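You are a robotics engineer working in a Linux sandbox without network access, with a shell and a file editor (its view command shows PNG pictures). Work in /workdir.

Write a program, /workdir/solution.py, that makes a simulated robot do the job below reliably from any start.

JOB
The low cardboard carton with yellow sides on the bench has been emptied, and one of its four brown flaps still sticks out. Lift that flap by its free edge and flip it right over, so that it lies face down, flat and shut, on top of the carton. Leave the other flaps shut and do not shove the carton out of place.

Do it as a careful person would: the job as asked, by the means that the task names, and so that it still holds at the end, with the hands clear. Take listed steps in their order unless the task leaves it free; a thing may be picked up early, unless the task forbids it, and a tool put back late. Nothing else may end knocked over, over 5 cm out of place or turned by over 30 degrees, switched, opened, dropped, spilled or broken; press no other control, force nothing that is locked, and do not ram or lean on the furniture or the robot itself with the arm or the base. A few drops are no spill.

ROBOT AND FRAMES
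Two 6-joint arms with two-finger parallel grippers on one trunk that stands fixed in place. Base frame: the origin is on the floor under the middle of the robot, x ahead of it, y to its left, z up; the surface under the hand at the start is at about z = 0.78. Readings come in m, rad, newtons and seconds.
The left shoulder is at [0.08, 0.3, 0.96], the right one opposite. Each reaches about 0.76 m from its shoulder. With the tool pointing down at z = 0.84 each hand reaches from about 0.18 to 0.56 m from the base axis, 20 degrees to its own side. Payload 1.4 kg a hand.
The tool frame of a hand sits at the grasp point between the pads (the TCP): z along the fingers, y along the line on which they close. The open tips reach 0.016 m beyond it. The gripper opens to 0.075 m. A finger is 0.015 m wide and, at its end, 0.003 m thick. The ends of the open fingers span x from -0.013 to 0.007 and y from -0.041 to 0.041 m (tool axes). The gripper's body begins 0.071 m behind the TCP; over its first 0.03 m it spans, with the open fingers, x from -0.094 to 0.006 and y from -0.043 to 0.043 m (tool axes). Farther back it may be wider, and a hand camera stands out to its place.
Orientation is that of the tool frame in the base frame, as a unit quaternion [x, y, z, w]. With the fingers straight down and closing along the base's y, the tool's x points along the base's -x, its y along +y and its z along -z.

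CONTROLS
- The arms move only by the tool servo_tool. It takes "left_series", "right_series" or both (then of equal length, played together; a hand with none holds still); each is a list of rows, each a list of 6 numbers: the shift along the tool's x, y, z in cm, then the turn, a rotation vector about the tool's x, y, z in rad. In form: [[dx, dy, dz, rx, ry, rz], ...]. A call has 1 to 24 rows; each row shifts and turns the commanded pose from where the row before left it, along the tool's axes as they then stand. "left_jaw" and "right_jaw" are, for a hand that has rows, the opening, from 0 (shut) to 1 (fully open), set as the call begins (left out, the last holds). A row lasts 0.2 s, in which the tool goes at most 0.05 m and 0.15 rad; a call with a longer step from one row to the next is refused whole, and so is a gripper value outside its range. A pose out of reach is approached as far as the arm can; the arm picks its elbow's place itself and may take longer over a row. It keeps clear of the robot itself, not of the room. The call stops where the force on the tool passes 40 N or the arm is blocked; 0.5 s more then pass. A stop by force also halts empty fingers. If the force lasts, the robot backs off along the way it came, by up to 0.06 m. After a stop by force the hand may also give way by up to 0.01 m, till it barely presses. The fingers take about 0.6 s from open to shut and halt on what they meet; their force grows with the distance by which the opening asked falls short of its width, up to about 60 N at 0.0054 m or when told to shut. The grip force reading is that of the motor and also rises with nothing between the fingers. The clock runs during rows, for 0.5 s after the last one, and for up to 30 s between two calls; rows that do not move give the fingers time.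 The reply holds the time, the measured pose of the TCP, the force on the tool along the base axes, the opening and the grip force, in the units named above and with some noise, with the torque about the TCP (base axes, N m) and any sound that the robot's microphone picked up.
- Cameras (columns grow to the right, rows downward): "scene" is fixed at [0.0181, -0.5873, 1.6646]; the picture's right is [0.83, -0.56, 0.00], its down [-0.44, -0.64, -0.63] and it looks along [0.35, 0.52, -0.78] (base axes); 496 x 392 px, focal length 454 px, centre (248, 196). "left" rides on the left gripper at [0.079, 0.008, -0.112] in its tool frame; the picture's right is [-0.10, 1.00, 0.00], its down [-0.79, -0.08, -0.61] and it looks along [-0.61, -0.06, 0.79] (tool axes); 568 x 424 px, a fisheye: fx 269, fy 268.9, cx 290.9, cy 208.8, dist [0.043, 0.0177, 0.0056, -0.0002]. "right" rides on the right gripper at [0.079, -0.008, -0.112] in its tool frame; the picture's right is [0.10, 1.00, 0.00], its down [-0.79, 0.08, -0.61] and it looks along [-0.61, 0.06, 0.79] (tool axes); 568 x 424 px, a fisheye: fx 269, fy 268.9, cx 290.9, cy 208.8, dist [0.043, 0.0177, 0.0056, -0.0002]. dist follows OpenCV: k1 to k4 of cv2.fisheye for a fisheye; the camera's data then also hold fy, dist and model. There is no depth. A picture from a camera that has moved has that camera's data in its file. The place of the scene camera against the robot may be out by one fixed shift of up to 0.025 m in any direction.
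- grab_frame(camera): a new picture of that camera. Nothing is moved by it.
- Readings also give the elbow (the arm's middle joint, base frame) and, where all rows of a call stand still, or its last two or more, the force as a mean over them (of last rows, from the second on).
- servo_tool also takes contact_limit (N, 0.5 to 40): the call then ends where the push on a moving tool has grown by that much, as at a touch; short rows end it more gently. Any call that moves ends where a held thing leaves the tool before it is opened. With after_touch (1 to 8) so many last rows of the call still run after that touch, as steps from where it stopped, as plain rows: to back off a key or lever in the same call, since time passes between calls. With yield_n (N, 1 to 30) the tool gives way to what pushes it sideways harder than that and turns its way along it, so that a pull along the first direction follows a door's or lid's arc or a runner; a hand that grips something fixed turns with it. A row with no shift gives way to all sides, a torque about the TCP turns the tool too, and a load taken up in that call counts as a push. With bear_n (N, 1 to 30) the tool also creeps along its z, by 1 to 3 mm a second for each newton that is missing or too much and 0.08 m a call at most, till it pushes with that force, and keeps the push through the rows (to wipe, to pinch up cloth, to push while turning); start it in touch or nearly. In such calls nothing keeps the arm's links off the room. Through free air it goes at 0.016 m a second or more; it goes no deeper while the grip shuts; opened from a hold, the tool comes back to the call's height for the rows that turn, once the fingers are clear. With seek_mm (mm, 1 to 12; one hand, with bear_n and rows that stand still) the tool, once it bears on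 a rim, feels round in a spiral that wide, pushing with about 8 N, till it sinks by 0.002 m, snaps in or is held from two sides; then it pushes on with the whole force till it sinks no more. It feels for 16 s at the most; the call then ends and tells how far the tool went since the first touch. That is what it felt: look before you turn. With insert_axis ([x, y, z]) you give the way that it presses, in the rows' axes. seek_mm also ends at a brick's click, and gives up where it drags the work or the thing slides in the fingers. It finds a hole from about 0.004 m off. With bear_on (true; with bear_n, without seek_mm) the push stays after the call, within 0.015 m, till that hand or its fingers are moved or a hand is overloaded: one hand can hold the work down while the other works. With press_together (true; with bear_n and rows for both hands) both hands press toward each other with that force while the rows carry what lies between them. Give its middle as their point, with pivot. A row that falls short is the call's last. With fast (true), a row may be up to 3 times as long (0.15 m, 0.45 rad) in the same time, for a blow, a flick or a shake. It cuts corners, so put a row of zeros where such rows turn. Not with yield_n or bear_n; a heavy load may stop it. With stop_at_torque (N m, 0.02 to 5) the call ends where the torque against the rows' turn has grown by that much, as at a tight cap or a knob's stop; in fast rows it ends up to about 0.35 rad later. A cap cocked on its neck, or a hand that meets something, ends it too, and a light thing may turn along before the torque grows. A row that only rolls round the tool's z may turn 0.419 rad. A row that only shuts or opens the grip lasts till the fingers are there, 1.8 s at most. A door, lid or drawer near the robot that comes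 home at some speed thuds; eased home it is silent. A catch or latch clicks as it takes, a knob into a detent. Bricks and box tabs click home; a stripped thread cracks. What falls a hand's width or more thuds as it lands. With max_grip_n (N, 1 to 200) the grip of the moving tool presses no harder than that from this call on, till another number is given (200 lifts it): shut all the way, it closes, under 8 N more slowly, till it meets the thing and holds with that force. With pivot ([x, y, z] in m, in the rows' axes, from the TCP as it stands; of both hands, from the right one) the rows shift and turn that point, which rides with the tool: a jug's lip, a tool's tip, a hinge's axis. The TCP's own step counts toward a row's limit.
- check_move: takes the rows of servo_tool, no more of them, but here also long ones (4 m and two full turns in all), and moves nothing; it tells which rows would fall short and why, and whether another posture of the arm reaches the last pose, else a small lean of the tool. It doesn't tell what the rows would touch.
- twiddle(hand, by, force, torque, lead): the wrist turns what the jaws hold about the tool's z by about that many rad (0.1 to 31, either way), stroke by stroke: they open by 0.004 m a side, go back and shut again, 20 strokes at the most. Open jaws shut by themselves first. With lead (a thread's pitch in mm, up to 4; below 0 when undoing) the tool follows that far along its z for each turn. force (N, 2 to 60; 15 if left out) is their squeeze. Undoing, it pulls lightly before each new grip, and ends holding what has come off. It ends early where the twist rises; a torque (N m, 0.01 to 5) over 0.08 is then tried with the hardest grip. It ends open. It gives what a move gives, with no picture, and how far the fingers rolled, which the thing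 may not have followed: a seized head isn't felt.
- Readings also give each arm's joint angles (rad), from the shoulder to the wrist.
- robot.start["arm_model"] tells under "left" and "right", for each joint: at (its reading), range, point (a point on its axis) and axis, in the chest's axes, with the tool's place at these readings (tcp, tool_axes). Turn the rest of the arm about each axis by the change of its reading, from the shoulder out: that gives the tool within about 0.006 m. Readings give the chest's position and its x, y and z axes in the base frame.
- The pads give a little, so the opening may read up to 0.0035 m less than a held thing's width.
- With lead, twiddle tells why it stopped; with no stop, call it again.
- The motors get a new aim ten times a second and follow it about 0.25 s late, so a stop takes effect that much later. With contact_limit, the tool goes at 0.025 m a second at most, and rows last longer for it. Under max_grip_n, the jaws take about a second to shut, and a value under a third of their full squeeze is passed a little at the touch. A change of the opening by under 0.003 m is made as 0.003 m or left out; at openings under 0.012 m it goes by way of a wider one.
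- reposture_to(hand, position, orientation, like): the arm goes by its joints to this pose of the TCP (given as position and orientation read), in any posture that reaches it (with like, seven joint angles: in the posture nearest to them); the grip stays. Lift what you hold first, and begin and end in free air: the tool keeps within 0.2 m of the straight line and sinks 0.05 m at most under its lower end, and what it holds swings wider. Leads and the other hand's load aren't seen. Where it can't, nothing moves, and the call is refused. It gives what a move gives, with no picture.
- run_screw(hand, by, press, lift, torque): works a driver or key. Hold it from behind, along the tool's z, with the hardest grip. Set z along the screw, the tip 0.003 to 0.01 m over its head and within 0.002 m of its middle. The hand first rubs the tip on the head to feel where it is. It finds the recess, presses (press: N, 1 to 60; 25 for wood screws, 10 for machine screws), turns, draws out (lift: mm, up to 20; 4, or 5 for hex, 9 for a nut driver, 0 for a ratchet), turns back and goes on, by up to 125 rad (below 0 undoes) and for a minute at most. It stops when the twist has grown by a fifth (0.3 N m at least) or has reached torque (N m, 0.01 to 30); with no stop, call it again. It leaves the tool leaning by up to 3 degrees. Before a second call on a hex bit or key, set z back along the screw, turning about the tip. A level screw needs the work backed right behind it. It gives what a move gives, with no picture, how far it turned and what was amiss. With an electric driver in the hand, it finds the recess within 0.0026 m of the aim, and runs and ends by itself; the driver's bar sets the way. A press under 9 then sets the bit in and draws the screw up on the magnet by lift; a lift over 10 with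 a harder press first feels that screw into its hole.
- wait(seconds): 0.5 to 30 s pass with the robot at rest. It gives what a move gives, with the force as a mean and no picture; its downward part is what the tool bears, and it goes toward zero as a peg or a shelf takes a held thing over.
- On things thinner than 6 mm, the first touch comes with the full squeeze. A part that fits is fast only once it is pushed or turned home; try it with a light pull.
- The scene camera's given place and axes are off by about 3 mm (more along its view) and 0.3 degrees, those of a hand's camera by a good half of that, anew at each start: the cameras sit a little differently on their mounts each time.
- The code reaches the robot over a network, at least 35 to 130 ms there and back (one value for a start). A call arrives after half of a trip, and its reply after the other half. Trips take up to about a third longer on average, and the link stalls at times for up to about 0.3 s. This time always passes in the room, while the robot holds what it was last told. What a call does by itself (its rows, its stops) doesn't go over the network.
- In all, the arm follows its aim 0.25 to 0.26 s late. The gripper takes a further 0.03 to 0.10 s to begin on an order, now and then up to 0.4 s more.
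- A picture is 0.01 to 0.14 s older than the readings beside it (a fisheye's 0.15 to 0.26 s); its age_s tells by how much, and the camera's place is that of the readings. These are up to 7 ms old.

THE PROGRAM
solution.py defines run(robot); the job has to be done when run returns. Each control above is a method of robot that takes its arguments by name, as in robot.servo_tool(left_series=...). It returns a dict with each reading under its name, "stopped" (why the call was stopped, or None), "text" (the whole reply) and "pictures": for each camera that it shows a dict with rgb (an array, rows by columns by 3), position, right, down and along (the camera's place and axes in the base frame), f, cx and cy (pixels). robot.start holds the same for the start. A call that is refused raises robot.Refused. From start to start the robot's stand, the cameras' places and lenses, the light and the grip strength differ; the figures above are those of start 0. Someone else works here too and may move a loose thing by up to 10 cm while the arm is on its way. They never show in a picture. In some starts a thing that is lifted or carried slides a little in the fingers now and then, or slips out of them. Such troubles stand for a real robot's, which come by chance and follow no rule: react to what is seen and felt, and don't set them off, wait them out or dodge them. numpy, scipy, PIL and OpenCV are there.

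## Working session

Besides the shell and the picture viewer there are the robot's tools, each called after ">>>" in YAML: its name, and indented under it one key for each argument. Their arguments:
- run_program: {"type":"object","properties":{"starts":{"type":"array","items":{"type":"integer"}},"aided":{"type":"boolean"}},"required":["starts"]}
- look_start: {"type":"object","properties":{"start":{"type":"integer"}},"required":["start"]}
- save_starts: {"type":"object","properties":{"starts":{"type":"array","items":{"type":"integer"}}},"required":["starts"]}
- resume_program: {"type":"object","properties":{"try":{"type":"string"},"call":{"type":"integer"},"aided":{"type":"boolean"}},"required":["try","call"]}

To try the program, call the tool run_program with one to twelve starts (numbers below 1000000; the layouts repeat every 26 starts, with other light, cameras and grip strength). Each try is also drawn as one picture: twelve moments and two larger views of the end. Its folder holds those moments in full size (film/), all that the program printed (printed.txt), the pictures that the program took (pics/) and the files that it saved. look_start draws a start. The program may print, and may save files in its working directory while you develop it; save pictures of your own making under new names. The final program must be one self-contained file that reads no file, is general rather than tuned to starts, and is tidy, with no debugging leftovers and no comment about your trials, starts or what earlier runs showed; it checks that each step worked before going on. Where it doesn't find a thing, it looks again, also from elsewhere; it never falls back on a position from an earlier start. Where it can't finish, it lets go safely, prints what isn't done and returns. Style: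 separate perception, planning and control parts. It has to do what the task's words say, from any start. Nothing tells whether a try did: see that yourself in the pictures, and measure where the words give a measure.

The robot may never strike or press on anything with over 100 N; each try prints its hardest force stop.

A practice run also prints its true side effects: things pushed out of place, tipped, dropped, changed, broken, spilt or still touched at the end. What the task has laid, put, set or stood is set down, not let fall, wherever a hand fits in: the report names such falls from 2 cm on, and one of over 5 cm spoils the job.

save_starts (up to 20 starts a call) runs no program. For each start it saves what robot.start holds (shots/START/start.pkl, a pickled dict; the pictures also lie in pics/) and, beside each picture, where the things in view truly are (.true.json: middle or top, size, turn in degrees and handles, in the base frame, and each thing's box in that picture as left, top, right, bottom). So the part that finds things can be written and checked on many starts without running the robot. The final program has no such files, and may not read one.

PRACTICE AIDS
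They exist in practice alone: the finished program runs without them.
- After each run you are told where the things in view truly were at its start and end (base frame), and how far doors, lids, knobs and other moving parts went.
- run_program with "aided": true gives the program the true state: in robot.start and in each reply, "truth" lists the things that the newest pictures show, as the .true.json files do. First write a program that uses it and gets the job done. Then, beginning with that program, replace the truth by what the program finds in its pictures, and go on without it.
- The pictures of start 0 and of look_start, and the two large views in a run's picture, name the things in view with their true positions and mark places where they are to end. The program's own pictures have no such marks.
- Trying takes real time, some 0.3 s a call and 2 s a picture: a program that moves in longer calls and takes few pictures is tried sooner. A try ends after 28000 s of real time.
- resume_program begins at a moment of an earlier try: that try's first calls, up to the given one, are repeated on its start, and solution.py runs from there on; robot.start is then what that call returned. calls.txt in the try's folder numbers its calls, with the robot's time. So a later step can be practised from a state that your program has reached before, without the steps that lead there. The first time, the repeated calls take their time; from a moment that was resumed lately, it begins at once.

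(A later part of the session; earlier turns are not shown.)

```bash
cd /workdir && ls && wc -l p*.py dev_shim.py && cat p0_head.py p1_perc.py
```

```text
__pycache__
body1.py
body2.py
calib.py
col.py
dev_shim.py
kin.py
lib_exp.py
meas.py
mk.sh
mont.py
p0_head.py
p1_perc.py
p2_plan.py
p3_ctrl.py
p4_job.py
pics
reach.py
reach2.py
runs
shots
show.py
showlog.py
solution.py
start0
t_joint.py
t_scene.py
view
   77 p0_head.py
  291 p1_perc.py
  162 p2_plan.py
   98 p3_ctrl.py
  139 p4_job.py
   38 dev_shim.py
  805 total
"""Shut the carton's open flap.

The carton is found by fitting its outline to the scene and hand pictures. One
hand pinches the middle of the flap's free edge and swings it up about its
hinge as far as the wrist can follow. The jaws then ease, and the finger behind
the edge carries the flap on over the top and presses it flat.

Parts: geometry, perception, planning, control, and the job itself.
"""
from dataclasses import dataclass, replace
from typing import NamedTuple

import cv2
import numpy as np
from scipy.spatial.transform import Rotation

# ------------------------------------------------------------------ geometry

BENCH_Z = 0.78
CARTON_WIDTH, CARTON_HEIGHT = 0.264, 0.126
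NEAR_WALL, FAR_FLAP_EDGE, FAR_WALL = -0.003, 0.139, 0.263   # across the top, from the hinge
FLAP_LENGTH, FLAP_WIDTH = 0.125, 0.262
FLAP_INNER, FLAP_OUTER = 0.002, 0.005   # the flap's two faces, off its hinge axis
SLOT_WIDTH = 0.008                      # gap between the two inner flaps
WIDE_OPEN = np.radians(150)
UP = np.array([0.0, 0.0, 1.0])


def unit(v):
    return v / np.linalg.norm(v, axis=-1, keepdims=True)


def turn(rotvec):
    return Rotation.from_rotvec(rotvec).as_matrix()


def turn_vector(matrix):
    return Rotation.from_matrix(matrix).as_rotvec()


class Pose(NamedTuple):
    """The TCP's place and, as columns, the tool's axes."""
    position: np.ndarray
    axes: np.ndarray

    def shifted(self, by):
        return Pose(self.position + by, self.axes)

    def backed(self, distance):
        return self.shifted(-distance * self.axes[:, 2])


@dataclass(frozen=True)
class Carton:
    """Middle of the flap's hinge, heading from there across the top, and flap angle (0 is shut)."""
    hinge: np.ndarray
    yaw: float
    angle: float

    @classmethod
    def from_vector(cls, v):
        return cls(np.array(v[:3]), float(v[3]), float(v[4]))

    def vector(self):
        return np.r_[self.hinge, self.yaw, self.angle]

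    def axes(self, angle=0.0):
        """Columns, for a flap at this angle: toward its free edge, along the hinge, out of its outer face."""
        cy, sy, ca, sa = np.cos(self.yaw), np.sin(self.yaw), np.cos(angle), np.sin(angle)
        return np.array([[cy * ca, -sy, -cy * sa], [sy * ca, cy, -sy * sa], [sa, 0.0, ca]])

    def place(self, points, on_flap):
        """Base-frame places of points given in the body's frame or, where on_flap, in the flap's."""
        return self.hinge + np.where(np.reshape(on_flap, (-1, 1)),
                                     points @ self.axes(self.angle).T, points @ self.axes().T)


# ---------------------------------------------------------------- perception

# Boxes that make up the carton, seen from the hinge: (lower corner, upper corner, turns with the flap).
BLOCKS = [
    (np.array([NEAR_WALL, -CARTON_WIDTH / 2, -CARTON_HEIGHT]), np.array([FAR_WALL, CARTON_WIDTH / 2, 0]), False),
    (np.array([FAR_FLAP_EDGE, -FLAP_WIDTH / 2, 0]), np.array([FAR_WALL, FLAP_WIDTH / 2, FLAP_OUTER]), False),
    (np.array([0, -FLAP_WIDTH / 2, FLAP_INNER]), np.array([FLAP_LENGTH, FLAP_WIDTH / 2, FLAP_OUTER]), True),
]
# Dark gaps in the top: (one end, other end, direction from the card into the gap).
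GAP_EDGES = [
    ([0.01, SLOT_WIDTH / 2, 0], [FAR_FLAP_EDGE, SLOT_WIDTH / 2, 0], [0, -1, 0]),
    ([0.01, -SLOT_WIDTH / 2, 0], [FAR_FLAP_EDGE, -SLOT_WIDTH / 2, 0], [0, 1, 0]),
    ([FAR_FLAP_EDGE, -FLAP_WIDTH / 2, 0.002], [FAR_FLAP_EDGE, FLAP_WIDTH / 2, 0.002], [-1, 0, 0]),
]
OUTLINE, OVERLAP, GAP = range(3)   # kinds of edge: against the room, flap against carton, dark gap
EDGE_SPACING = 0.008
COARSE = 4                         # pixels to a cell of the coarse search


def cardboard_map(rgb):
    """How much each pixel looks like brown card or yellow tape (0 to 1), after taking out the colour cast."""
    r, g, b = np.moveaxis(cv2.GaussianBlur(rgb, (0, 0), 0.8), 2, 0)
    warmth = (2 * r - g - b) / (2 * r + g + b + 40)
    tint = (2 * g - r - b) / (2 * g + r + b + 40)
    grey = (np.abs(tint) < 0.02) & (np.abs(warmth) < 0.08) & (g > 30) & (g < 235)
    if grey.any():
        warmth = warmth - np.median(warmth[grey])
    pale = np.clip((r - 200) / 50, 0, 1)   # brightly lit card loses colour
    return np.clip((warmth - 0.06 + 0.04 * pale) / (0.06 - 0.02 * pale), 0, 1)


class View:
    """A picture and its camera. The camera's error is a turn about `pivot` and a shift (six numbers)."""

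    def __init__(self, picture, pivot=None):
        self.picture = picture
        self.on_hand = pivot is not None
        self.position = np.array(picture["position"], float)
        self.axes = np.array([picture["right"], picture["down"], picture["along"]], float).T
        self.pivot = np.array(pivot, float) if self.on_hand else self.position
        self.spread = np.repeat([0.07, 0.002] if self.on_hand else [0.005, 0.014], 3)
        rgb = np.asarray(picture["rgb"], np.float32)
        self.size = np.array(rgb.shape[1::-1])
        card = cardboard_map(rgb)
        self.layers = np.dstack([cv2.GaussianBlur(rgb, (0, 0), 0.7), card])
        self.cells = cv2.resize(card, tuple(self.size // COARSE), interpolation=cv2.INTER_AREA)

    def camera(self, error):
        rotation = turn(error[:3])
        return self.pivot + error[3:] + rotation @ (self.position - self.pivot), rotation @ self.axes

    def project(self, points, error):
        position, axes = self.camera(error)
        p, lens = (points - position) @ axes, self.picture
        if lens.get("model") == "fisheye":
            radius = np.hypot(p[:, 0], p[:, 1]) + 1e-9
            a = np.minimum(np.arctan2(radius, p[:, 2]), 1.8)
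            scale = a * np.polyval([*lens["dist"][::-1], 1], a * a) / radius
        else:
            scale = 1 / np.maximum(p[:, 2], 0.02)
        return p[:, :2] * scale[:, None] * [lens["f"], lens.get("fy", lens["f"])] + [lens["cx"], lens["cy"]]


def block_edges(low, high):
    """A box's edges: (one end, other end, the two faces that meet there as (axis, side))."""
    ends = np.array([low, high])
    for axis in range(3):
        j, k = (axis + 1) % 3, (axis + 2) % 3
        for sj in (0, 1):
            for sk in (0, 1):
                a, b = ends.copy()
                a[j] = b[j] = ends[sj, j]
                a[k] = b[k] = ends[sk, k]
                yield a, b, ((j, sj), (k, sk))


def points_along(a, b, spacing):
    count = max(1, int(np.linalg.norm(b - a) / spacing))
    return a + np.outer((np.arange(count) + 0.5) / count, b - a)


def first_hit(carton, eye, points):
    """Where the rays from eye through the points first enter the carton (1 is at the point, inf never)."""
    nearest = np.full(len(points), np.inf)
    for low, high, on_flap in BLOCKS:
        axes = carton.axes(carton.angle * on_flap)
        origin, rays = (eye - carton.hinge) @ axes, (points - eye) @ axes + 1e-12
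        t = np.array([(low - origin) / rays, (high - origin) / rays])
        enter, leave = t.min(0).max(1), t.max(0).min(1)
        nearest = np.where((enter <= leave) & (enter > 0), np.minimum(nearest, enter), nearest)
    return nearest


def expected_edges(carton, view, error):
    """Points on the edges that this view should show: (local place, on flap, kind, pixel, outward normal)."""
    eye, _ = view.camera(error)
    lines = [(np.array(a), np.array(b), np.array(out), False, GAP) for a, b, out in GAP_EDGES]
    for low, high, on_flap in BLOCKS:
        local_eye = (eye - carton.hinge) @ carton.axes(carton.angle * on_flap)
        facing = np.array([local_eye < low, local_eye > high])
        lines += [(a, b, (a + b - low - high) / 2, on_flap, OUTLINE) for a, b, faces in block_edges(low, high)
                  if sum(facing[side, axis] for axis, side in faces) == 1 and np.linalg.norm(b - a) > 0.01]
    parts = []
    for a, b, out, on_flap, kind in lines:
        p = points_along(a, b, EDGE_SPACING)
        parts.append(np.c_[p, np.tile([*unit(b - a), *unit(out), on_flap, kind], (len(p), 1))])
    table = np.vstack(parts)
    local, on_flap, kind = table[:, :3], table[:, 9] > 0, table[:, 10].astype(int)
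    points, ahead, outward = (carton.place(local + d, on_flap) for d in (0, 1e-3 * table[:, 3:6], table[:, 6:9]))
    across = unit(np.cross(ahead - points, points - eye))
    across *= np.sign(np.sum(across * (outward - points), axis=1, keepdims=True))
    distance = np.linalg.norm(points - eye, axis=1)
    beside = points + across * (2.5 * distance / view.picture["f"])[:, None]
    kind[(kind == OUTLINE) & np.isfinite(first_hit(carton, eye, beside))] = OVERLAP

    pixels = view.project(points, error)
    normals = unit((view.project(ahead, error) - pixels)[:, ::-1] * [1, -1] + 1e-12)
    normals *= np.sign(np.sum(normals * (view.project(beside, error) - pixels), axis=1, keepdims=True))
    keep = (1 - first_hit(carton, eye, points)) * distance < 0.0025
    keep &= np.all((pixels > 3) & (pixels < view.size - 4), axis=1)
    # A free edge that lies nearly on the top is too faint to tell from the gap beside it.
    distinct = on_flap & ((carton.angle > 0.3) | (local[:, 0] < 0.001))
    keep &= (kind != OVERLAP) | distinct
    return local[keep], on_flap[keep], kind[keep], pixels[keep], normals[keep]


def find_edges(view, kind, pixels, normals, reach):
    """Searches along each normal for its kind of edge: (offset in pixels, confidence from 0 to 1)."""
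    steps = np.arange(-reach - 3, reach + 4)
    line = pixels[:, None] + steps[:, None] * normals[:, None]
    sideways = normals[:, None, ::-1] * [1.5, -1.5]
    profile = np.mean([cv2.remap(view.layers, (line + k * sideways).astype(np.float32), None, cv2.INTER_LINEAR,
                                 borderMode=cv2.BORDER_REPLICATE) for k in (-1, 0, 1)], axis=0)
    inner, outer = profile[:, 2:-4, :3], profile[:, 4:-2, :3]
    card_in, card_out = profile[:, :-6, 3], profile[:, 6:, 3]
    contrast = np.linalg.norm(inner - outer, axis=2)
    darkening = np.maximum((inner - outer).sum(axis=2), 0) / np.sqrt(3)
    strength = np.choose(kind[:, None], [contrast * np.clip(2 * (card_in - card_out), 0, 1),
                                         contrast * card_in * card_out, darkening * card_in])
    offsets = steps[3:-3]
    best = np.argmax(strength * np.exp(-0.5 * (offsets / (0.7 * reach)) ** 2), axis=1)
    best = np.clip(best, 1, len(offsets) - 2)
    before, peak, after = (strength[np.arange(len(best)), best + k] for k in (-1, 0, 1))
    fraction = np.clip(0.5 * (after - before) / np.maximum(2 * peak - before - after, 1e-3), -1, 1)
    return offsets[best] + fraction, np.clip((peak - 4) / 12, 0, 1)


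@dataclass
class Sighting:
    """A fit of the carton to some views, with each camera's error and how well each view bears it out."""
    carton: Carton
    errors: list
    found: np.ndarray      # edge points found where the fit puts them, for each view
    expected: np.ndarray

    @property
    def score(self):
        return self.found.sum() - 0.4 * (self.expected - self.found).sum()

    def borne_out(self, view):
        return self.found[view] > max(60, 0.55 * self.expected[view])


def fit_edges(carton, views, errors, reaches=(14, 10, 7, 5, 4, 3, 3)):
    """Refines the carton and the cameras' errors together by robust least squares on the edges."""
    x = np.r_[carton.vector(), np.ravel(errors)]
    prior = np.r_[carton.vector(), np.zeros(6 * len(views))]
    prior[2] = BENCH_Z + CARTON_HEIGHT
    stiffness = np.r_[0.1, 0.1, 0.01, 0.3, 0.3, np.ravel([v.spread for v in views])] ** -2.0
    found, expected = np.zeros(len(views)), np.zeros(len(views))
    for reach in reaches:
        blocks, misses, weights = [], [], []
        for i, view in enumerate(views):
            own = np.r_[0:5, 5 + 6 * i:11 + 6 * i]
            local, on_flap, kind, pixels, normals = expected_edges(Carton.from_vector(x), view, x[own[5:]])
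            found[i], expected[i] = 0, len(local)
            if not len(local):
                continue
            offset, confidence = find_edges(view, kind, pixels, normals, reach)
            found[i] = np.sum(confidence * np.exp(-0.5 * (offset / 1.5) ** 2))
            jacobian = np.zeros((len(local), len(x)))
            for column, nudged in zip(own, x[own] + 1e-4 * np.eye(len(own))):
                moved = view.project(Carton.from_vector(nudged).place(local, on_flap), nudged[5:])
                jacobian[:, column] = np.sum((moved - pixels) * normals, axis=1) / 1e-4
            blocks.append(jacobian)
            misses.append(offset)
            weights.append(confidence)
        if not blocks:
            break
        jacobian, miss, weight = np.vstack(blocks), np.concatenate(misses), np.concatenate(weights)
        step = np.zeros(len(x))
        for scale in np.geomspace(reach, max(0.8, reach / 5), 4):
            w = 0.25 * weight / (1 + ((miss - jacobian @ step) / scale) ** 2) ** 2
            step = np.linalg.solve(jacobian.T @ (w[:, None] * jacobian) + np.diag(stiffness),
                                   jacobian.T @ (w * miss) + stiffness * (prior - x))
        x = x + step
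        x[4] = np.clip(x[4], -0.05, np.pi)
    return Sighting(Carton.from_vector(x), list(x[5:].reshape(-1, 6)), found, expected)


HULLS = [(np.vstack([np.linspace(a, b, 4) for a, b, _ in block_edges(low, high)]), on_flap)
         for low, high, on_flap in BLOCKS[::2]]


def coverage(carton, view, error):
    """Card-coloured area inside the carton's silhouette, less a share of the rest of that silhouette."""
    mask = np.zeros(view.cells.shape, np.uint8)
    for points, on_flap in HULLS:
        cells = (view.project(carton.place(points, on_flap), error) + 0.5) / COARSE - 0.5
        cv2.fillConvexPoly(mask, cv2.convexHull(np.int32(np.clip(cells, -999, 999) * 16)), 1, shift=4)
    return float(np.sum(view.cells[mask > 0] - 0.3))


def climb(merit, x, steps, halvings=3):
    """Pattern search for the highest merit."""
    best, moves = merit(x), np.vstack([np.diag(steps), -np.diag(steps)])
    moves = moves[moves.any(axis=1)]
    for _ in range(halvings + 1):
        for _ in range(15):
            values = [merit(x + move) for move in moves]
            if max(values) <= best:
                break
            best, x = max(values), x + moves[np.argmax(values)]
        moves = moves / 2
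    return x


def search_bench(view, error, angle):
    """Rough places of the carton anywhere on the bench, from one view."""
    def merit(x):
        return coverage(Carton.from_vector(x), view, error)

    guesses = []
    for yaw in np.radians([0, -20, 20, -40, 40]):
        grid = [np.array([x, y, BENCH_Z + CARTON_HEIGHT, yaw, angle])
                for x in np.arange(0.3, 0.8, 0.07) for y in np.arange(-0.56, 0.6, 0.07)]
        guesses.append(Carton.from_vector(climb(merit, max(grid, key=merit), [0.03, 0.03, 0, 0.12, 0])))
    return guesses


def aim_hand_view(carton, view, error):
    """The hand camera's error, roughly, that lays the carton's silhouette over the picture's."""
    return climb(lambda e: coverage(carton, view, e), error, [0.03, 0.03, 0.03, 0, 0, 0], 2)


def locate(views, errors, last):
    """The best fit from all guesses: as last seen, with the flap at any other angle, or moved elsewhere."""
    angle = last.angle if last else WIDE_OPEN
    guesses = [g for view, error in zip(views, errors) for g in search_bench(view, error, angle)]
    fits = []
    if last:
        guesses.append(last)
        fits = [fit_edges(replace(last, angle=a), views, errors) for a in [angle, *np.linspace(0, WIDE_OPEN, 16)]]
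    for guess in guesses:
        aimed = [aim_hand_view(guess, v, e) if v.on_hand else e for v, e in zip(views, errors)]
        fits.append(fit_edges(guess, views, aimed))
    best = max(fits, key=lambda fit: fit.score)
    return fit_edges(best.carton, views, best.errors, (4, 3, 3))


class Eyes:
    """Follows the carton, and the cameras' errors, from look to look."""

    def __init__(self, robot):
        self.robot = robot
        self.carton = None
        self.scene_error = np.zeros(6)

    def _picture(self, camera):
        return self.robot.grab_frame(camera=camera)["pictures"][camera]

    def look(self, hand=None, close=True):
        """The carton, or None. A close look counts only if the hand's own camera bears it out.

        Such a look also measures how the hand is truly tilted against its readings.
        """
        views, errors = [], [self.scene_error]
        if hand:
            hand.rest()
            views.append(View(self._picture(hand.side), hand.pose.position))
            errors.append(np.r_[hand.pose.axes @ hand.tilt, 0, 0, 0])
        views.insert(0, View(self._picture("scene")))
        fit = locate(views, errors, self.carton)
        if hand and fit.borne_out(1):
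            hand.tilt = hand.pose.axes.T @ fit.errors[1][:3]
        elif hand and close or not fit.borne_out(0):
            return None
        self.carton, self.scene_error = fit.carton, fit.errors[0]
        return self.carton
```

```bash
cd /workdir && cat p2_plan.py p3_ctrl.py
```

```text
# ------------------------------------------------------------------ planning

FULL_OPENING = 0.075
FINGERTIP = 0.016                    # how far the tips reach beyond the TCP
HOLD_RADIUS = FLAP_LENGTH - 0.009    # hinge to TCP while the edge is pinched
TIP_RADIUS = HOLD_RADIUS - 0.014     # hinge to the fingertip that carries the flap over
CARRY_OPENING = 0.045
STANDOFF = 0.06
ARC_STEP = np.radians(3)
OFF_THE_STOP = np.radians(4)         # the pinch lifts the flap this much off its wide-open stop
# Where to look from: (angle about the hinge, distance from it, lean of the tool); angles as the flap's.
VANTAGES = [(np.radians(a), distance, np.radians(lean))
            for a, distance, lean in [(116, 0.24, 135), (130, 0.24, 145), (104, 0.23, 125), (142, 0.25, 152)]]


class Arm:
    """Kinematics of one arm. It keeps off the joints' ends and keeps the elbow bent."""
    MARGIN, ELBOW, LEAST_BEND = 0.08, 2, 0.6

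    def __init__(self, start, side):
        model = start["arm_model"][side]
        self.joints = [i for i, (low, high) in enumerate(model["range"]) if high > low]
        self.home, limits, self.points, axes = (np.array(model[key])[self.joints]
                                                for key in ("at", "range", "point", "axis"))
        self.axes = unit(axes)
        self.low, self.high = limits[:, 0] + self.MARGIN, limits[:, 1] - self.MARGIN
        self.low[self.ELBOW] = self.LEAST_BEND
        self.tool = Pose(np.array(model["tcp"]), np.array(model["tool_axes"]).T)
        self.chest = Pose(np.array(start["chest position"]), np.array(start["chest axes"]).T)
        self.shoulder = self.chest.position + self.chest.axes @ self.points[0]

    def _chain(self, q):
        shift, rotation = self.chest
        points, axes = [], []
        for joint, point, axis in zip(turn(self.axes * (q - self.home)[:, None]), self.points, self.axes):
            points.append(shift + rotation @ point)
            axes.append(rotation @ axis)
            shift, rotation = shift + rotation @ (point - joint @ point), rotation @ joint
        pose = Pose(shift + rotation @ self.tool.position, rotation @ self.tool.axes)
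        return pose, np.array(points), np.array(axes)

    def solve(self, goal, seed=None):
        """Joint angles for a pose, or None if it is out of reach."""
        q = self.home if seed is None else seed
        for _ in range(30):
            pose, points, axes = self._chain(q)
            miss = np.r_[goal.position - pose.position, 0.2 * turn_vector(goal.axes @ pose.axes.T)]
            if np.linalg.norm(miss) < 5e-4:
                return q
            jacobian = np.vstack([np.cross(axes, pose.position - points).T, 0.2 * axes.T])
            step = np.linalg.solve(jacobian.T @ jacobian + 1e-4 * np.eye(len(q)), jacobian.T @ miss)
            q = np.clip(q + step / max(1, 2 * np.abs(step).max()), self.low, self.high)
        return None

    def route(self, q, goal):
        """Poses from joint angles q to the goal with all joints turning evenly, or None."""
        end = self.solve(goal)
        if end is None:
            return None
        count = int(np.abs(end - q).max() / 0.08) + 2
        return [self._chain(between)[0] for between in np.linspace(q, end, count)[1:-1]] + [goal]


class Grip(NamedTuple):
    roll: int       # the hand's camera is toward the hinge's left (1) or right (-1) end
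    offset: float   # along the free edge, from its middle


GRIPS = [Grip(roll, offset) for offset in (0, -0.04, 0.04, -0.08, 0.08) for roll in (1, -1)]


@dataclass
class Plan:
    grip: Grip
    lift: list          # poses with the edge pinched; empty if the wrist cannot line up with the flap
    release: float      # flap angle at which the carry begins
    carry: list         # poses with one finger behind the edge, down to the shut flap

    @property
    def first(self):
        return (self.lift or self.carry)[0]


@dataclass
class Planner:
    """Poses to command for one carton, allowing for the hand's true tilt against its readings."""
    arm: Arm
    carton: Carton
    tilt: np.ndarray

    def _pose(self, grip, angle, radius, height, lean):
        """The TCP at a point of the flap's frame, the fingers lying like a flap at the angle lean."""
        outward, along, _ = self.carton.axes(lean).T
        x, z = grip.roll * along, -outward
        position = self.carton.hinge + self.carton.axes(angle) @ [radius, grip.offset, height]
        return Pose(position, np.c_[x, np.cross(z, x), z] @ turn(-self.tilt))

    def on_edge(self, grip, angle):
        return self._pose(grip, angle, HOLD_RADIUS, (FLAP_INNER + FLAP_OUTER) / 2, angle)

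    def behind_edge(self, grip, angle, lean):
        """The rear fingertip on the flap's outer face, close to the free edge."""
        at_tip = self._pose(grip, angle, TIP_RADIUS, FLAP_OUTER, lean)
        return at_tip.shifted(self.carton.axes(lean) @ [FINGERTIP, 0, -CARRY_OPENING / 2])

    def vantages(self, grip):
        poses = [self._pose(grip, angle, distance, 0, lean) for angle, distance, lean in VANTAGES]
        return [pose for pose in poses if self.arm.solve(pose) is not None]

    def lift(self, grip):
        """Flap angles, toward upright, through which the wrist can stay lined up with the flap."""
        start = min(self.carton.angle, WIDE_OPEN - OFF_THE_STOP)
        angles, q = [], self.arm.solve(self.on_edge(grip, start).backed(STANDOFF))
        for angle in np.arange(start, np.pi / 2 - ARC_STEP, -ARC_STEP):
            q = None if q is None else self.arm.solve(self.on_edge(grip, angle), q)
            if q is None:
                break
            angles.append(angle)
        return angles if len(angles) > 2 else []

    def carry(self, grip, start):
        """Poses from this flap angle to shut, the tool leaning back no more than its reach needs; or None."""
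        poses, lean, q = [], start, None
        for angle in np.linspace(start, 0, int(start / ARC_STEP) + 2):
            # Near the top, this much lean keeps the front finger well above the far flap.
            least = max(lean, np.radians(125) - 0.3 * angle)
            for lean in np.arange(least, max(least, np.radians(155)) + 0.01, 0.035):
                pose = self.behind_edge(grip, angle, lean)
                solved = self.arm.solve(pose, q)
                if solved is not None:
                    break
            else:
                return None
            q = solved
            poses.append(pose)
        return poses

    def plan(self, grip):
        """The whole flip with this grip, or None if it is out of reach."""
        angles = self.lift(grip)
        release = angles[-1] if angles else self.carton.angle + np.radians(9)
        carry = self.carry(grip, release)
        if carry is None:
            return None
        plan = Plan(grip, [self.on_edge(grip, a) for a in angles], release, carry)
        return plan if self.arm.solve(plan.first.backed(STANDOFF)) is not None else None

    def best_plan(self, grips):
        """The plan that keeps the edge pinched farthest, favouring the edge's middle; or None."""
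        plans = [plan for plan in map(self.plan, grips) if plan and self.vantages(plan.grip)]
        return min(plans, key=lambda plan: plan.release + 4 * abs(plan.grip.offset), default=None)


def survey_poses(arm):
    """Poses high over the bench from which the hand's camera sees ahead, inward and outward."""
    inward = -np.sign(arm.shoulder[1])
    for heading in np.radians([20, 55, -20]) * inward:
        outward, along, _ = Carton(arm.shoulder, heading, 0).axes(np.radians(150)).T
        position = np.r_[arm.shoulder[:2] + 0.3 * np.array([np.cos(heading), np.sin(heading)]), BENCH_Z + 0.38]
        yield Pose(position, np.c_[np.cross(along, -outward), along, -outward])


# ------------------------------------------------------------------- control

CLEAR_Z = BENCH_Z + 0.24     # the fingertips pass over the open flap at this height
QUICK, GENTLE = 0.025, 0.01  # metres to a row
PINCH_FORCE = 8


class Setback(Exception):
    """A step did not work: let go, look again and start over from what is seen."""


class Hand:
    """One arm and its gripper. `aim` is the pose last commanded, `pose` the one read."""

    def __init__(self, robot, side):
        self.robot, self.side = robot, side
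        self.arm = Arm(robot.start, side)
        self.reading = robot.start
        self.aim = self.pose
        self.tilt = np.zeros(3)   # true orientation against the read one, in the tool's axes

    def _read(self, name):
        return np.array(self.reading[f"{self.side}_{name}"])

    @property
    def pose(self):
        return Pose(self._read("position"), Rotation.from_quat(self._read("orientation")).as_matrix())

    @property
    def holds_card(self):
        return 0.0012 < self._read("gripper_width") < 0.008

    def _servo(self, rows, **options):
        self.reading = self.robot.servo_tool(**{f"{self.side}_series": rows}, **options)
        if self.reading["stopped"] or f"{self.side} hand out of reach" in self.reading["text"]:
            self.aim = self.pose
            raise Setback(f"the {self.side} hand stopped short ({self.reading['stopped'] or 'out of reach'})")

    def rest(self):
        self.reading = self.robot.wait(seconds=0.5)

    def set_opening(self, opening, **options):
        self._servo([[0.0] * 6], **{f"{self.side}_jaw": opening / FULL_OPENING}, **options)

    def follow(self, poses, pace):
        """Moves through the poses on straight lines."""
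        rows = []
        for goal in poses:
            shift, rotvec = goal.position - self.aim.position, turn_vector(self.aim.axes.T @ goal.axes)
            count = int(max(np.linalg.norm(shift) / pace, np.linalg.norm(rotvec) / 0.12)) + 1
            for k in range(count):
                axes = self.aim.axes @ turn(rotvec * k / count)
                rows.append((np.r_[100 * axes.T @ shift, rotvec] / count).tolist())
            self.aim = goal
        for k in range(0, len(rows), 24):
            self._servo(rows[k:k + 24])

    def arrive(self, goal, pace, tolerance):
        """Goes straight to the goal and makes up, once, for what the soft joints leave."""
        self.follow([goal], pace)
        if np.linalg.norm(self.pose.position - goal.position) > tolerance:
            self.aim = Pose(self.pose.position, self.aim.axes)
            self.follow([goal], pace)

    def travel(self, goal):
        """Goes to a pose through free air."""
        route = self.arm.route(self._read("joint angles")[self.arm.joints], goal)
        if route is None:
            raise Setback("a pose is out of reach")
        self.follow(route, QUICK)

    def rise(self):
        """Lifts the hand above the things on the bench, drawing it a little toward the shoulder."""
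        climb_by = CLEAR_Z - self.aim.position[2]
        if climb_by > 0.01:
            inward = unit((self.arm.shoulder - self.aim.position) * [1, 1, 0])
            self.follow([self.aim.shifted(climb_by * UP + 0.025 * inward)], QUICK)

    def pinch(self):
        self.set_opening(0.015)
        self.set_opening(0.0, max_grip_n=PINCH_FORCE)
        self.rest()

    def press_down(self):
        """Lowers the hand in small steps until it no longer follows; tells whether it met something."""
        for _ in range(4):
            height = self.pose.position[2]
            self.follow([self.aim.shifted(-0.008 * UP)], GENTLE / 2)
            if height - self.pose.position[2] < 0.0025:
                return True
        return False

    def withdraw(self):
        """Lets go and draws the fingers straight back."""
        self.set_opening(CARRY_OPENING)
        self.follow([self.aim.backed(STANDOFF)], GENTLE)
```

```bash
cd /workdir && cat p4_job.py dev_shim.py mk.sh
```

```text
# ------------------------------------------------------------------- the job

ATTEMPTS = 6
SHUT = np.radians(2.5)


def same_state(a, b):
    """Whether two sightings show the carton in one place with its flap at one angle."""
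    return (np.linalg.norm(a.hinge - b.hinge) < 0.02 and abs(a.yaw - b.yaw) < np.radians(5)
            and abs(a.angle - b.angle) < np.radians(12))


class Job:
    def __init__(self, robot):
        self.eyes = Eyes(robot)
        self.hands = [Hand(robot, side) for side in ("right", "left")]
        self.hand = None
        self.grip = None
        self.at_flap = False   # the fingers are around the flap or on it

    def planner(self):
        return Planner(self.hand.arm, self.eyes.carton, self.hand.tilt)

    def survey(self, hand):
        """Searches the bench with the arm in other places, which also clears the scene camera's view."""
        hand.rise()
        for pose in survey_poses(hand.arm):
            hand.travel(pose)
            if self.eyes.look(hand, close=False):
                return True
        return False

    def find_carton(self):
        """Finds the carton and gives the job to the nearer hand."""
        if not (self.eyes.look() or any(map(self.survey, [self.hand] if self.hand else self.hands))):
            raise Setback("the carton was not found")
        if not self.hand:
            self.hand = min(self.hands, key=lambda h: np.linalg.norm(h.arm.shoulder - self.eyes.carton.hinge))
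            self.hand.rise()

    def choose_plan(self):
        """Keeps the present grip if it can pinch the edge; else weighs them all."""
        plan = self.grip and self.planner().plan(self.grip)
        if not (plan and plan.lift):
            plan = self.planner().best_plan(GRIPS)
        if not plan:
            raise Setback("the flap is out of reach")
        self.grip = plan.grip
        return plan

    def inspect(self):
        """A close look at the carton from above the flap, from another place if one does not show it."""
        self.hand.set_opening(FULL_OPENING)
        for pose in self.planner().vantages(self.grip):
            self.hand.travel(pose)
            if self.eyes.look(self.hand):
                return self.eyes.carton
        raise Setback("the hand's camera does not show the carton")

    def confirm(self):
        """Checks from where the hand is that the carton is as expected, and plans anew from that look."""
        expected = self.eyes.carton
        if not self.eyes.look(self.hand):
            raise Setback("the hand's camera lost the carton")
        if not same_state(expected, self.eyes.carton):
            raise Setback("the carton or its flap is not where it was expected")
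        plan = self.planner().plan(self.grip)
        if not plan:
            raise Setback("the flap is out of reach with this grip")
        return plan

    def reach_edge(self, plan):
        """Brings the open fingers to either side of the free edge."""
        self.hand.travel(plan.first.backed(STANDOFF))
        plan = self.confirm()
        if not plan.lift:
            self.hand.set_opening(CARRY_OPENING)
        self.hand.follow([plan.first.backed(STANDOFF - 0.01)], GENTLE)
        self.at_flap = True
        self.hand.follow([plan.first], GENTLE)
        return self.confirm() if plan.lift else plan

    def lift(self, plan):
        """Pinches the free edge and swings the flap up; returns the rest of the way."""
        self.hand.arrive(plan.first, GENTLE, 0.005)
        self.hand.pinch()
        if not self.hand.holds_card:
            raise Setback("the fingers missed the flap's edge")
        self.hand.follow(plan.lift[1:], GENTLE)
        self.eyes.carton = replace(self.eyes.carton, angle=plan.release)
        if not self.hand.holds_card:
            raise Setback("the flap slipped out of the fingers")
        self.hand.set_opening(CARRY_OPENING)
        self.confirm()
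        return self.planner().carry(self.grip, plan.release) or plan.carry

    def lay_flat(self, carry):
        """Carries the edge over, presses the flap onto the top and takes the hand off it."""
        self.hand.follow(carry, GENTLE)
        self.eyes.carton = replace(self.eyes.carton, angle=0.0)
        pressed = self.hand.press_down()
        self.hand.follow([carry[-1].shifted(0.015 * UP)], GENTLE)
        if not pressed:
            raise Setback("the finger did not meet the carton's top")
        self.clear()

    def clear(self):
        if self.at_flap:
            self.at_flap = False
            self.hand.withdraw()

    def attempt(self, may_act):
        """Looks, and flips the flap unless it is shut; tells whether it is seen shut with the hand clear."""
        self.clear()
        if not self.grip:
            self.find_carton()
            self.choose_plan()
        try:
            carton = self.inspect()
        except Setback:
            self.grip = None
            raise
        if carton.angle < SHUT or not may_act:
            return carton.angle < SHUT
        plan = self.reach_edge(self.choose_plan())
        self.lay_flat(self.lift(plan) if plan.lift else plan.carry)
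        return False


def run(robot):
    job = Job(robot)
    for remaining in range(ATTEMPTS, -1, -1):
        try:
            if job.attempt(may_act=remaining > 0):
                print(f"Done: the flap lies shut (seen at {np.degrees(job.eyes.carton.angle):.1f} degrees).")
                return
        except (Setback, robot.Refused) as why:
            print(f"Setback: {why}.")
    print("Not done: the flap was not seen lying flat and shut on the carton.")


_run = run
def run(robot):
    import pickle, time
    np.set_printoptions(precision=1, suppress=True, linewidth=200)
    log = []; tr = {}
    class Spy:
        def __getattr__(s, k):
            v = getattr(robot, k)
            if k in ('start', 'Refused'): return v
            def f(**a):
                r = v(**a)
                t = r.get('truth')
                for th in (t['things'] if isinstance(t, dict) else t or []):
                    if th['name'] == 'right carton flap': tr.update(th)
                if k == 'servo_tool' and tr: moves.append(f"{tr['now']:.0f}@{(np.array(tr['pivot'])-p0[0])*1000 if p0 else ''}".replace('. ', ' ').replace('.]', ']'))
                if tr and not p0: p0.append(np.array(tr['pivot']))
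                return r
            return f
    moves = []; p0 = []
    global locate
    _loc = locate
    def locate(views, errors, last):
        t0 = time.process_time(); f = _loc(views, errors, last); c = f.carton
        log.append(dict(pics=[(v.picture, v.pivot if v.on_hand else None) for v in views], errors=errors, last=None if last is None else last.vector(), truth=dict(tr), fit=c.vector(), ferr=f.errors))
        pickle.dump(log, open('log.pkl', 'wb'))
        if moves: print('   ', ' '.join(moves)); moves.clear()
        ref = (c.hinge - tr['pivot']) * 1000 if tr else c.hinge * 1000
        print('look', ref, np.degrees([c.yaw, c.angle]), tr.get('now', ''), f.found.round(), f.expected, np.degrees(f.errors[-1][:3]), f'{time.process_time()-t0:.1f}s')
        return f
    _cp = Job.choose_plan
    def cp(s):
        t0 = time.process_time(); p = _cp(s); print('plan', p.grip, len(p.lift), round(np.degrees(p.release)), f'{time.process_time()-t0:.1f}s'); return p
    Job.choose_plan = cp
    spy = Spy()
    if 'PRELUDE' in globals(): PRELUDE(spy)
    _run(spy)
cd /workdir; cat p0_head.py p1_perc.py p2_plan.py p3_ctrl.py p4_job.py "$@" > solution.py; python3 -m py_compile solution.py
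```

```bash
cd /workdir && sh mk.sh dev_shim.py && echo ok
```

```text
ok
```

>>> run_program:
  starts: [0]
  aided: true

```text
start 0: the program ran to its end; ended at 53 s after 36 calls; force stops 0; side effects: none; picture: runs/007_start0/film.png
truly, at the start (base frame, m): right carton flap middle [0.423, -0.14, 0.935], turned to 150.3 degrees (shut 0.0, open 150.0); receiver aerial middle [0.329, -0.537, 0.906], turned -180.0 degrees; case lid middle [0.363, -0.547, 0.894], turned to -0.0 degrees (shut 0.0, open 105.0); dipole aerial middle [0.336, -0.621, 0.908], turned 180.0 degrees; lipo battery middle [0.336, 0.269, 0.804], turned 78.0 degrees; battery lead middle [0.344, 0.329, 0.793]; balance socket middle [0.297, 0.314, 0.784], turned 150.0 degrees; battery plug middle [0.349, 0.351, 0.786], turned 21.0 degrees; balance lead middle [0.304, 0.389, 0.784]; grey carrying case middle [0.372, -0.55, 0.824], turned 164.0 degrees; balance plug middle [0.257, 0.412, 0.785], turned 166.0 degrees; cutting mat middle [0.431, 0.328, 0.781], turned 180.0 degrees; flux tub lid middle [0.29, 0.488, 0.802], turned 180.0 degrees; tape measure middle [0.311, -0.31, 0.795], turned -170.0 degrees; tape roll middle [0.355, 0.471, 0.788], turned -180.0 degrees; flux tub middle [0.29, 0.488, 0.792], turned -180.0 degrees
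truly, at the end (base frame, m): right carton flap middle [0.542, -0.14, 0.909], turned to -0.0 degrees (shut 0.0, open 150.0); lipo battery middle [0.336, 0.269, 0.804], turned 78.0 degrees; battery lead middle [0.344, 0.329, 0.793]; balance socket middle [0.297, 0.314, 0.784], turned 150.0 degrees; battery plug middle [0.349, 0.351, 0.786], turned 21.0 degrees; balance lead middle [0.304, 0.389, 0.784]; balance plug middle [0.257, 0.412, 0.785], turned 166.0 degrees; cutting mat middle [0.431, 0.328, 0.781], turned 180.0 degrees; flux tub lid middle [0.29, 0.488, 0.802], turned 180.0 degrees; tape roll middle [0.355, 0.471, 0.788], turned -180.0 degrees; flux tub middle [0.29, 0.488, 0.792], turned -180.0 degrees; antistatic bag middle [0.331, 0.09, 0.786], turned 180.0 degrees; rear carton flap middle [0.61, -0.207, 0.904], turned to -0.0 degrees (shut 0.0, open 150.0); front carton flap middle [0.61, -0.073, 0.904], turned to -0.0 degrees (shut 0.0, open 150.0); abrasive paper middle [0.444, 0.11, 0.782], its own corners [[0.455, 0.052, 0.782], [0.479, 0.156, 0.782], [0.433, 0.167, 0.782], [0.409, 0.063, 0.782]], 100% lying open; three-way socket wrench middle [0.339, -0.134, 0.788], turned 112.0 degrees
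truly, parts that move: right carton flap turns from 0 (shut) to 150 (open) degrees: 150.3 at the start, -0 to 150.3 on the way, -0 at the end; case lid turns from 0 (shut) to 105 (open) degrees: -0 at the start, -0 to -0 on the way, -0 at the end; rear carton flap turns from 0 (shut) to 150 (open) degrees: -0 at the start, -0 to -0 on the way, -0 at the end; front carton flap turns from 0 (shut) to 150 (open) degrees: -0 at the start, -0 to -0 on the way, -0 at the end; left carton flap turns from 0 (shut) to 150 (open) degrees: -0 at the start, -0 to -0 on the way, -0 at the end
look [ 5.  -7.6  6. ] [  0.4 148.9] 150.3 [203.] [282.] [-0.   0.1 -0. ] 0.2s
plan Grip(roll=1, offset=0) 16 101 0.4s
    150@[0 0 0] 150@[0 0 0] 150@[0 0 0]
look [ 3.  -1.7 -7.5] [  0.1 148.6] 150.3 [225. 182.] [282. 196.] [ 1.2 -2.4 -2.6] 1.3s
plan Grip(roll=1, offset=0) 16 101 0.0s
    150@[0 0 0]
look [ 3.3 -0.1 -5.7] [  0.2 149. ] 150.3 [262. 214.] [282. 244.] [ 1.8 -2.6 -2.4] 1.3s
    150@[0 0 0] 150@[0 0 0]
look [ 4.  -0.4 -6. ] [  0.2 149.1] 150.3 [248. 199.] [282. 235.] [ 1.8 -2.6 -2.1] 1.2s
    150@[0 0 0] 147@[0 0 0] 146@[0 0 0] 101@[0 0 0] 101@[0 0 0]
look [ 1.6 -1.5 -1.2] [  0.  101.2] 101.1 [235. 232.] [300. 258.] [-0.7 -2.7 -2.5] 1.3s
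    39@[0 0 0] -0@[0 0 0] -0@[0 0 0] -0@[0 0 0] -0@[0 0 0] -0@[0 0 0] -0@[0 0 0] -0@[0 0 0]
look [ 3.  -1.1 -7.5] [ 0.1 -0.5] -0.0 [195. 187.] [229. 192.] [ 1.3 -2.4 -2.6] 1.3s
Done: the flap lies shut (seen at -0.5 degrees).
```

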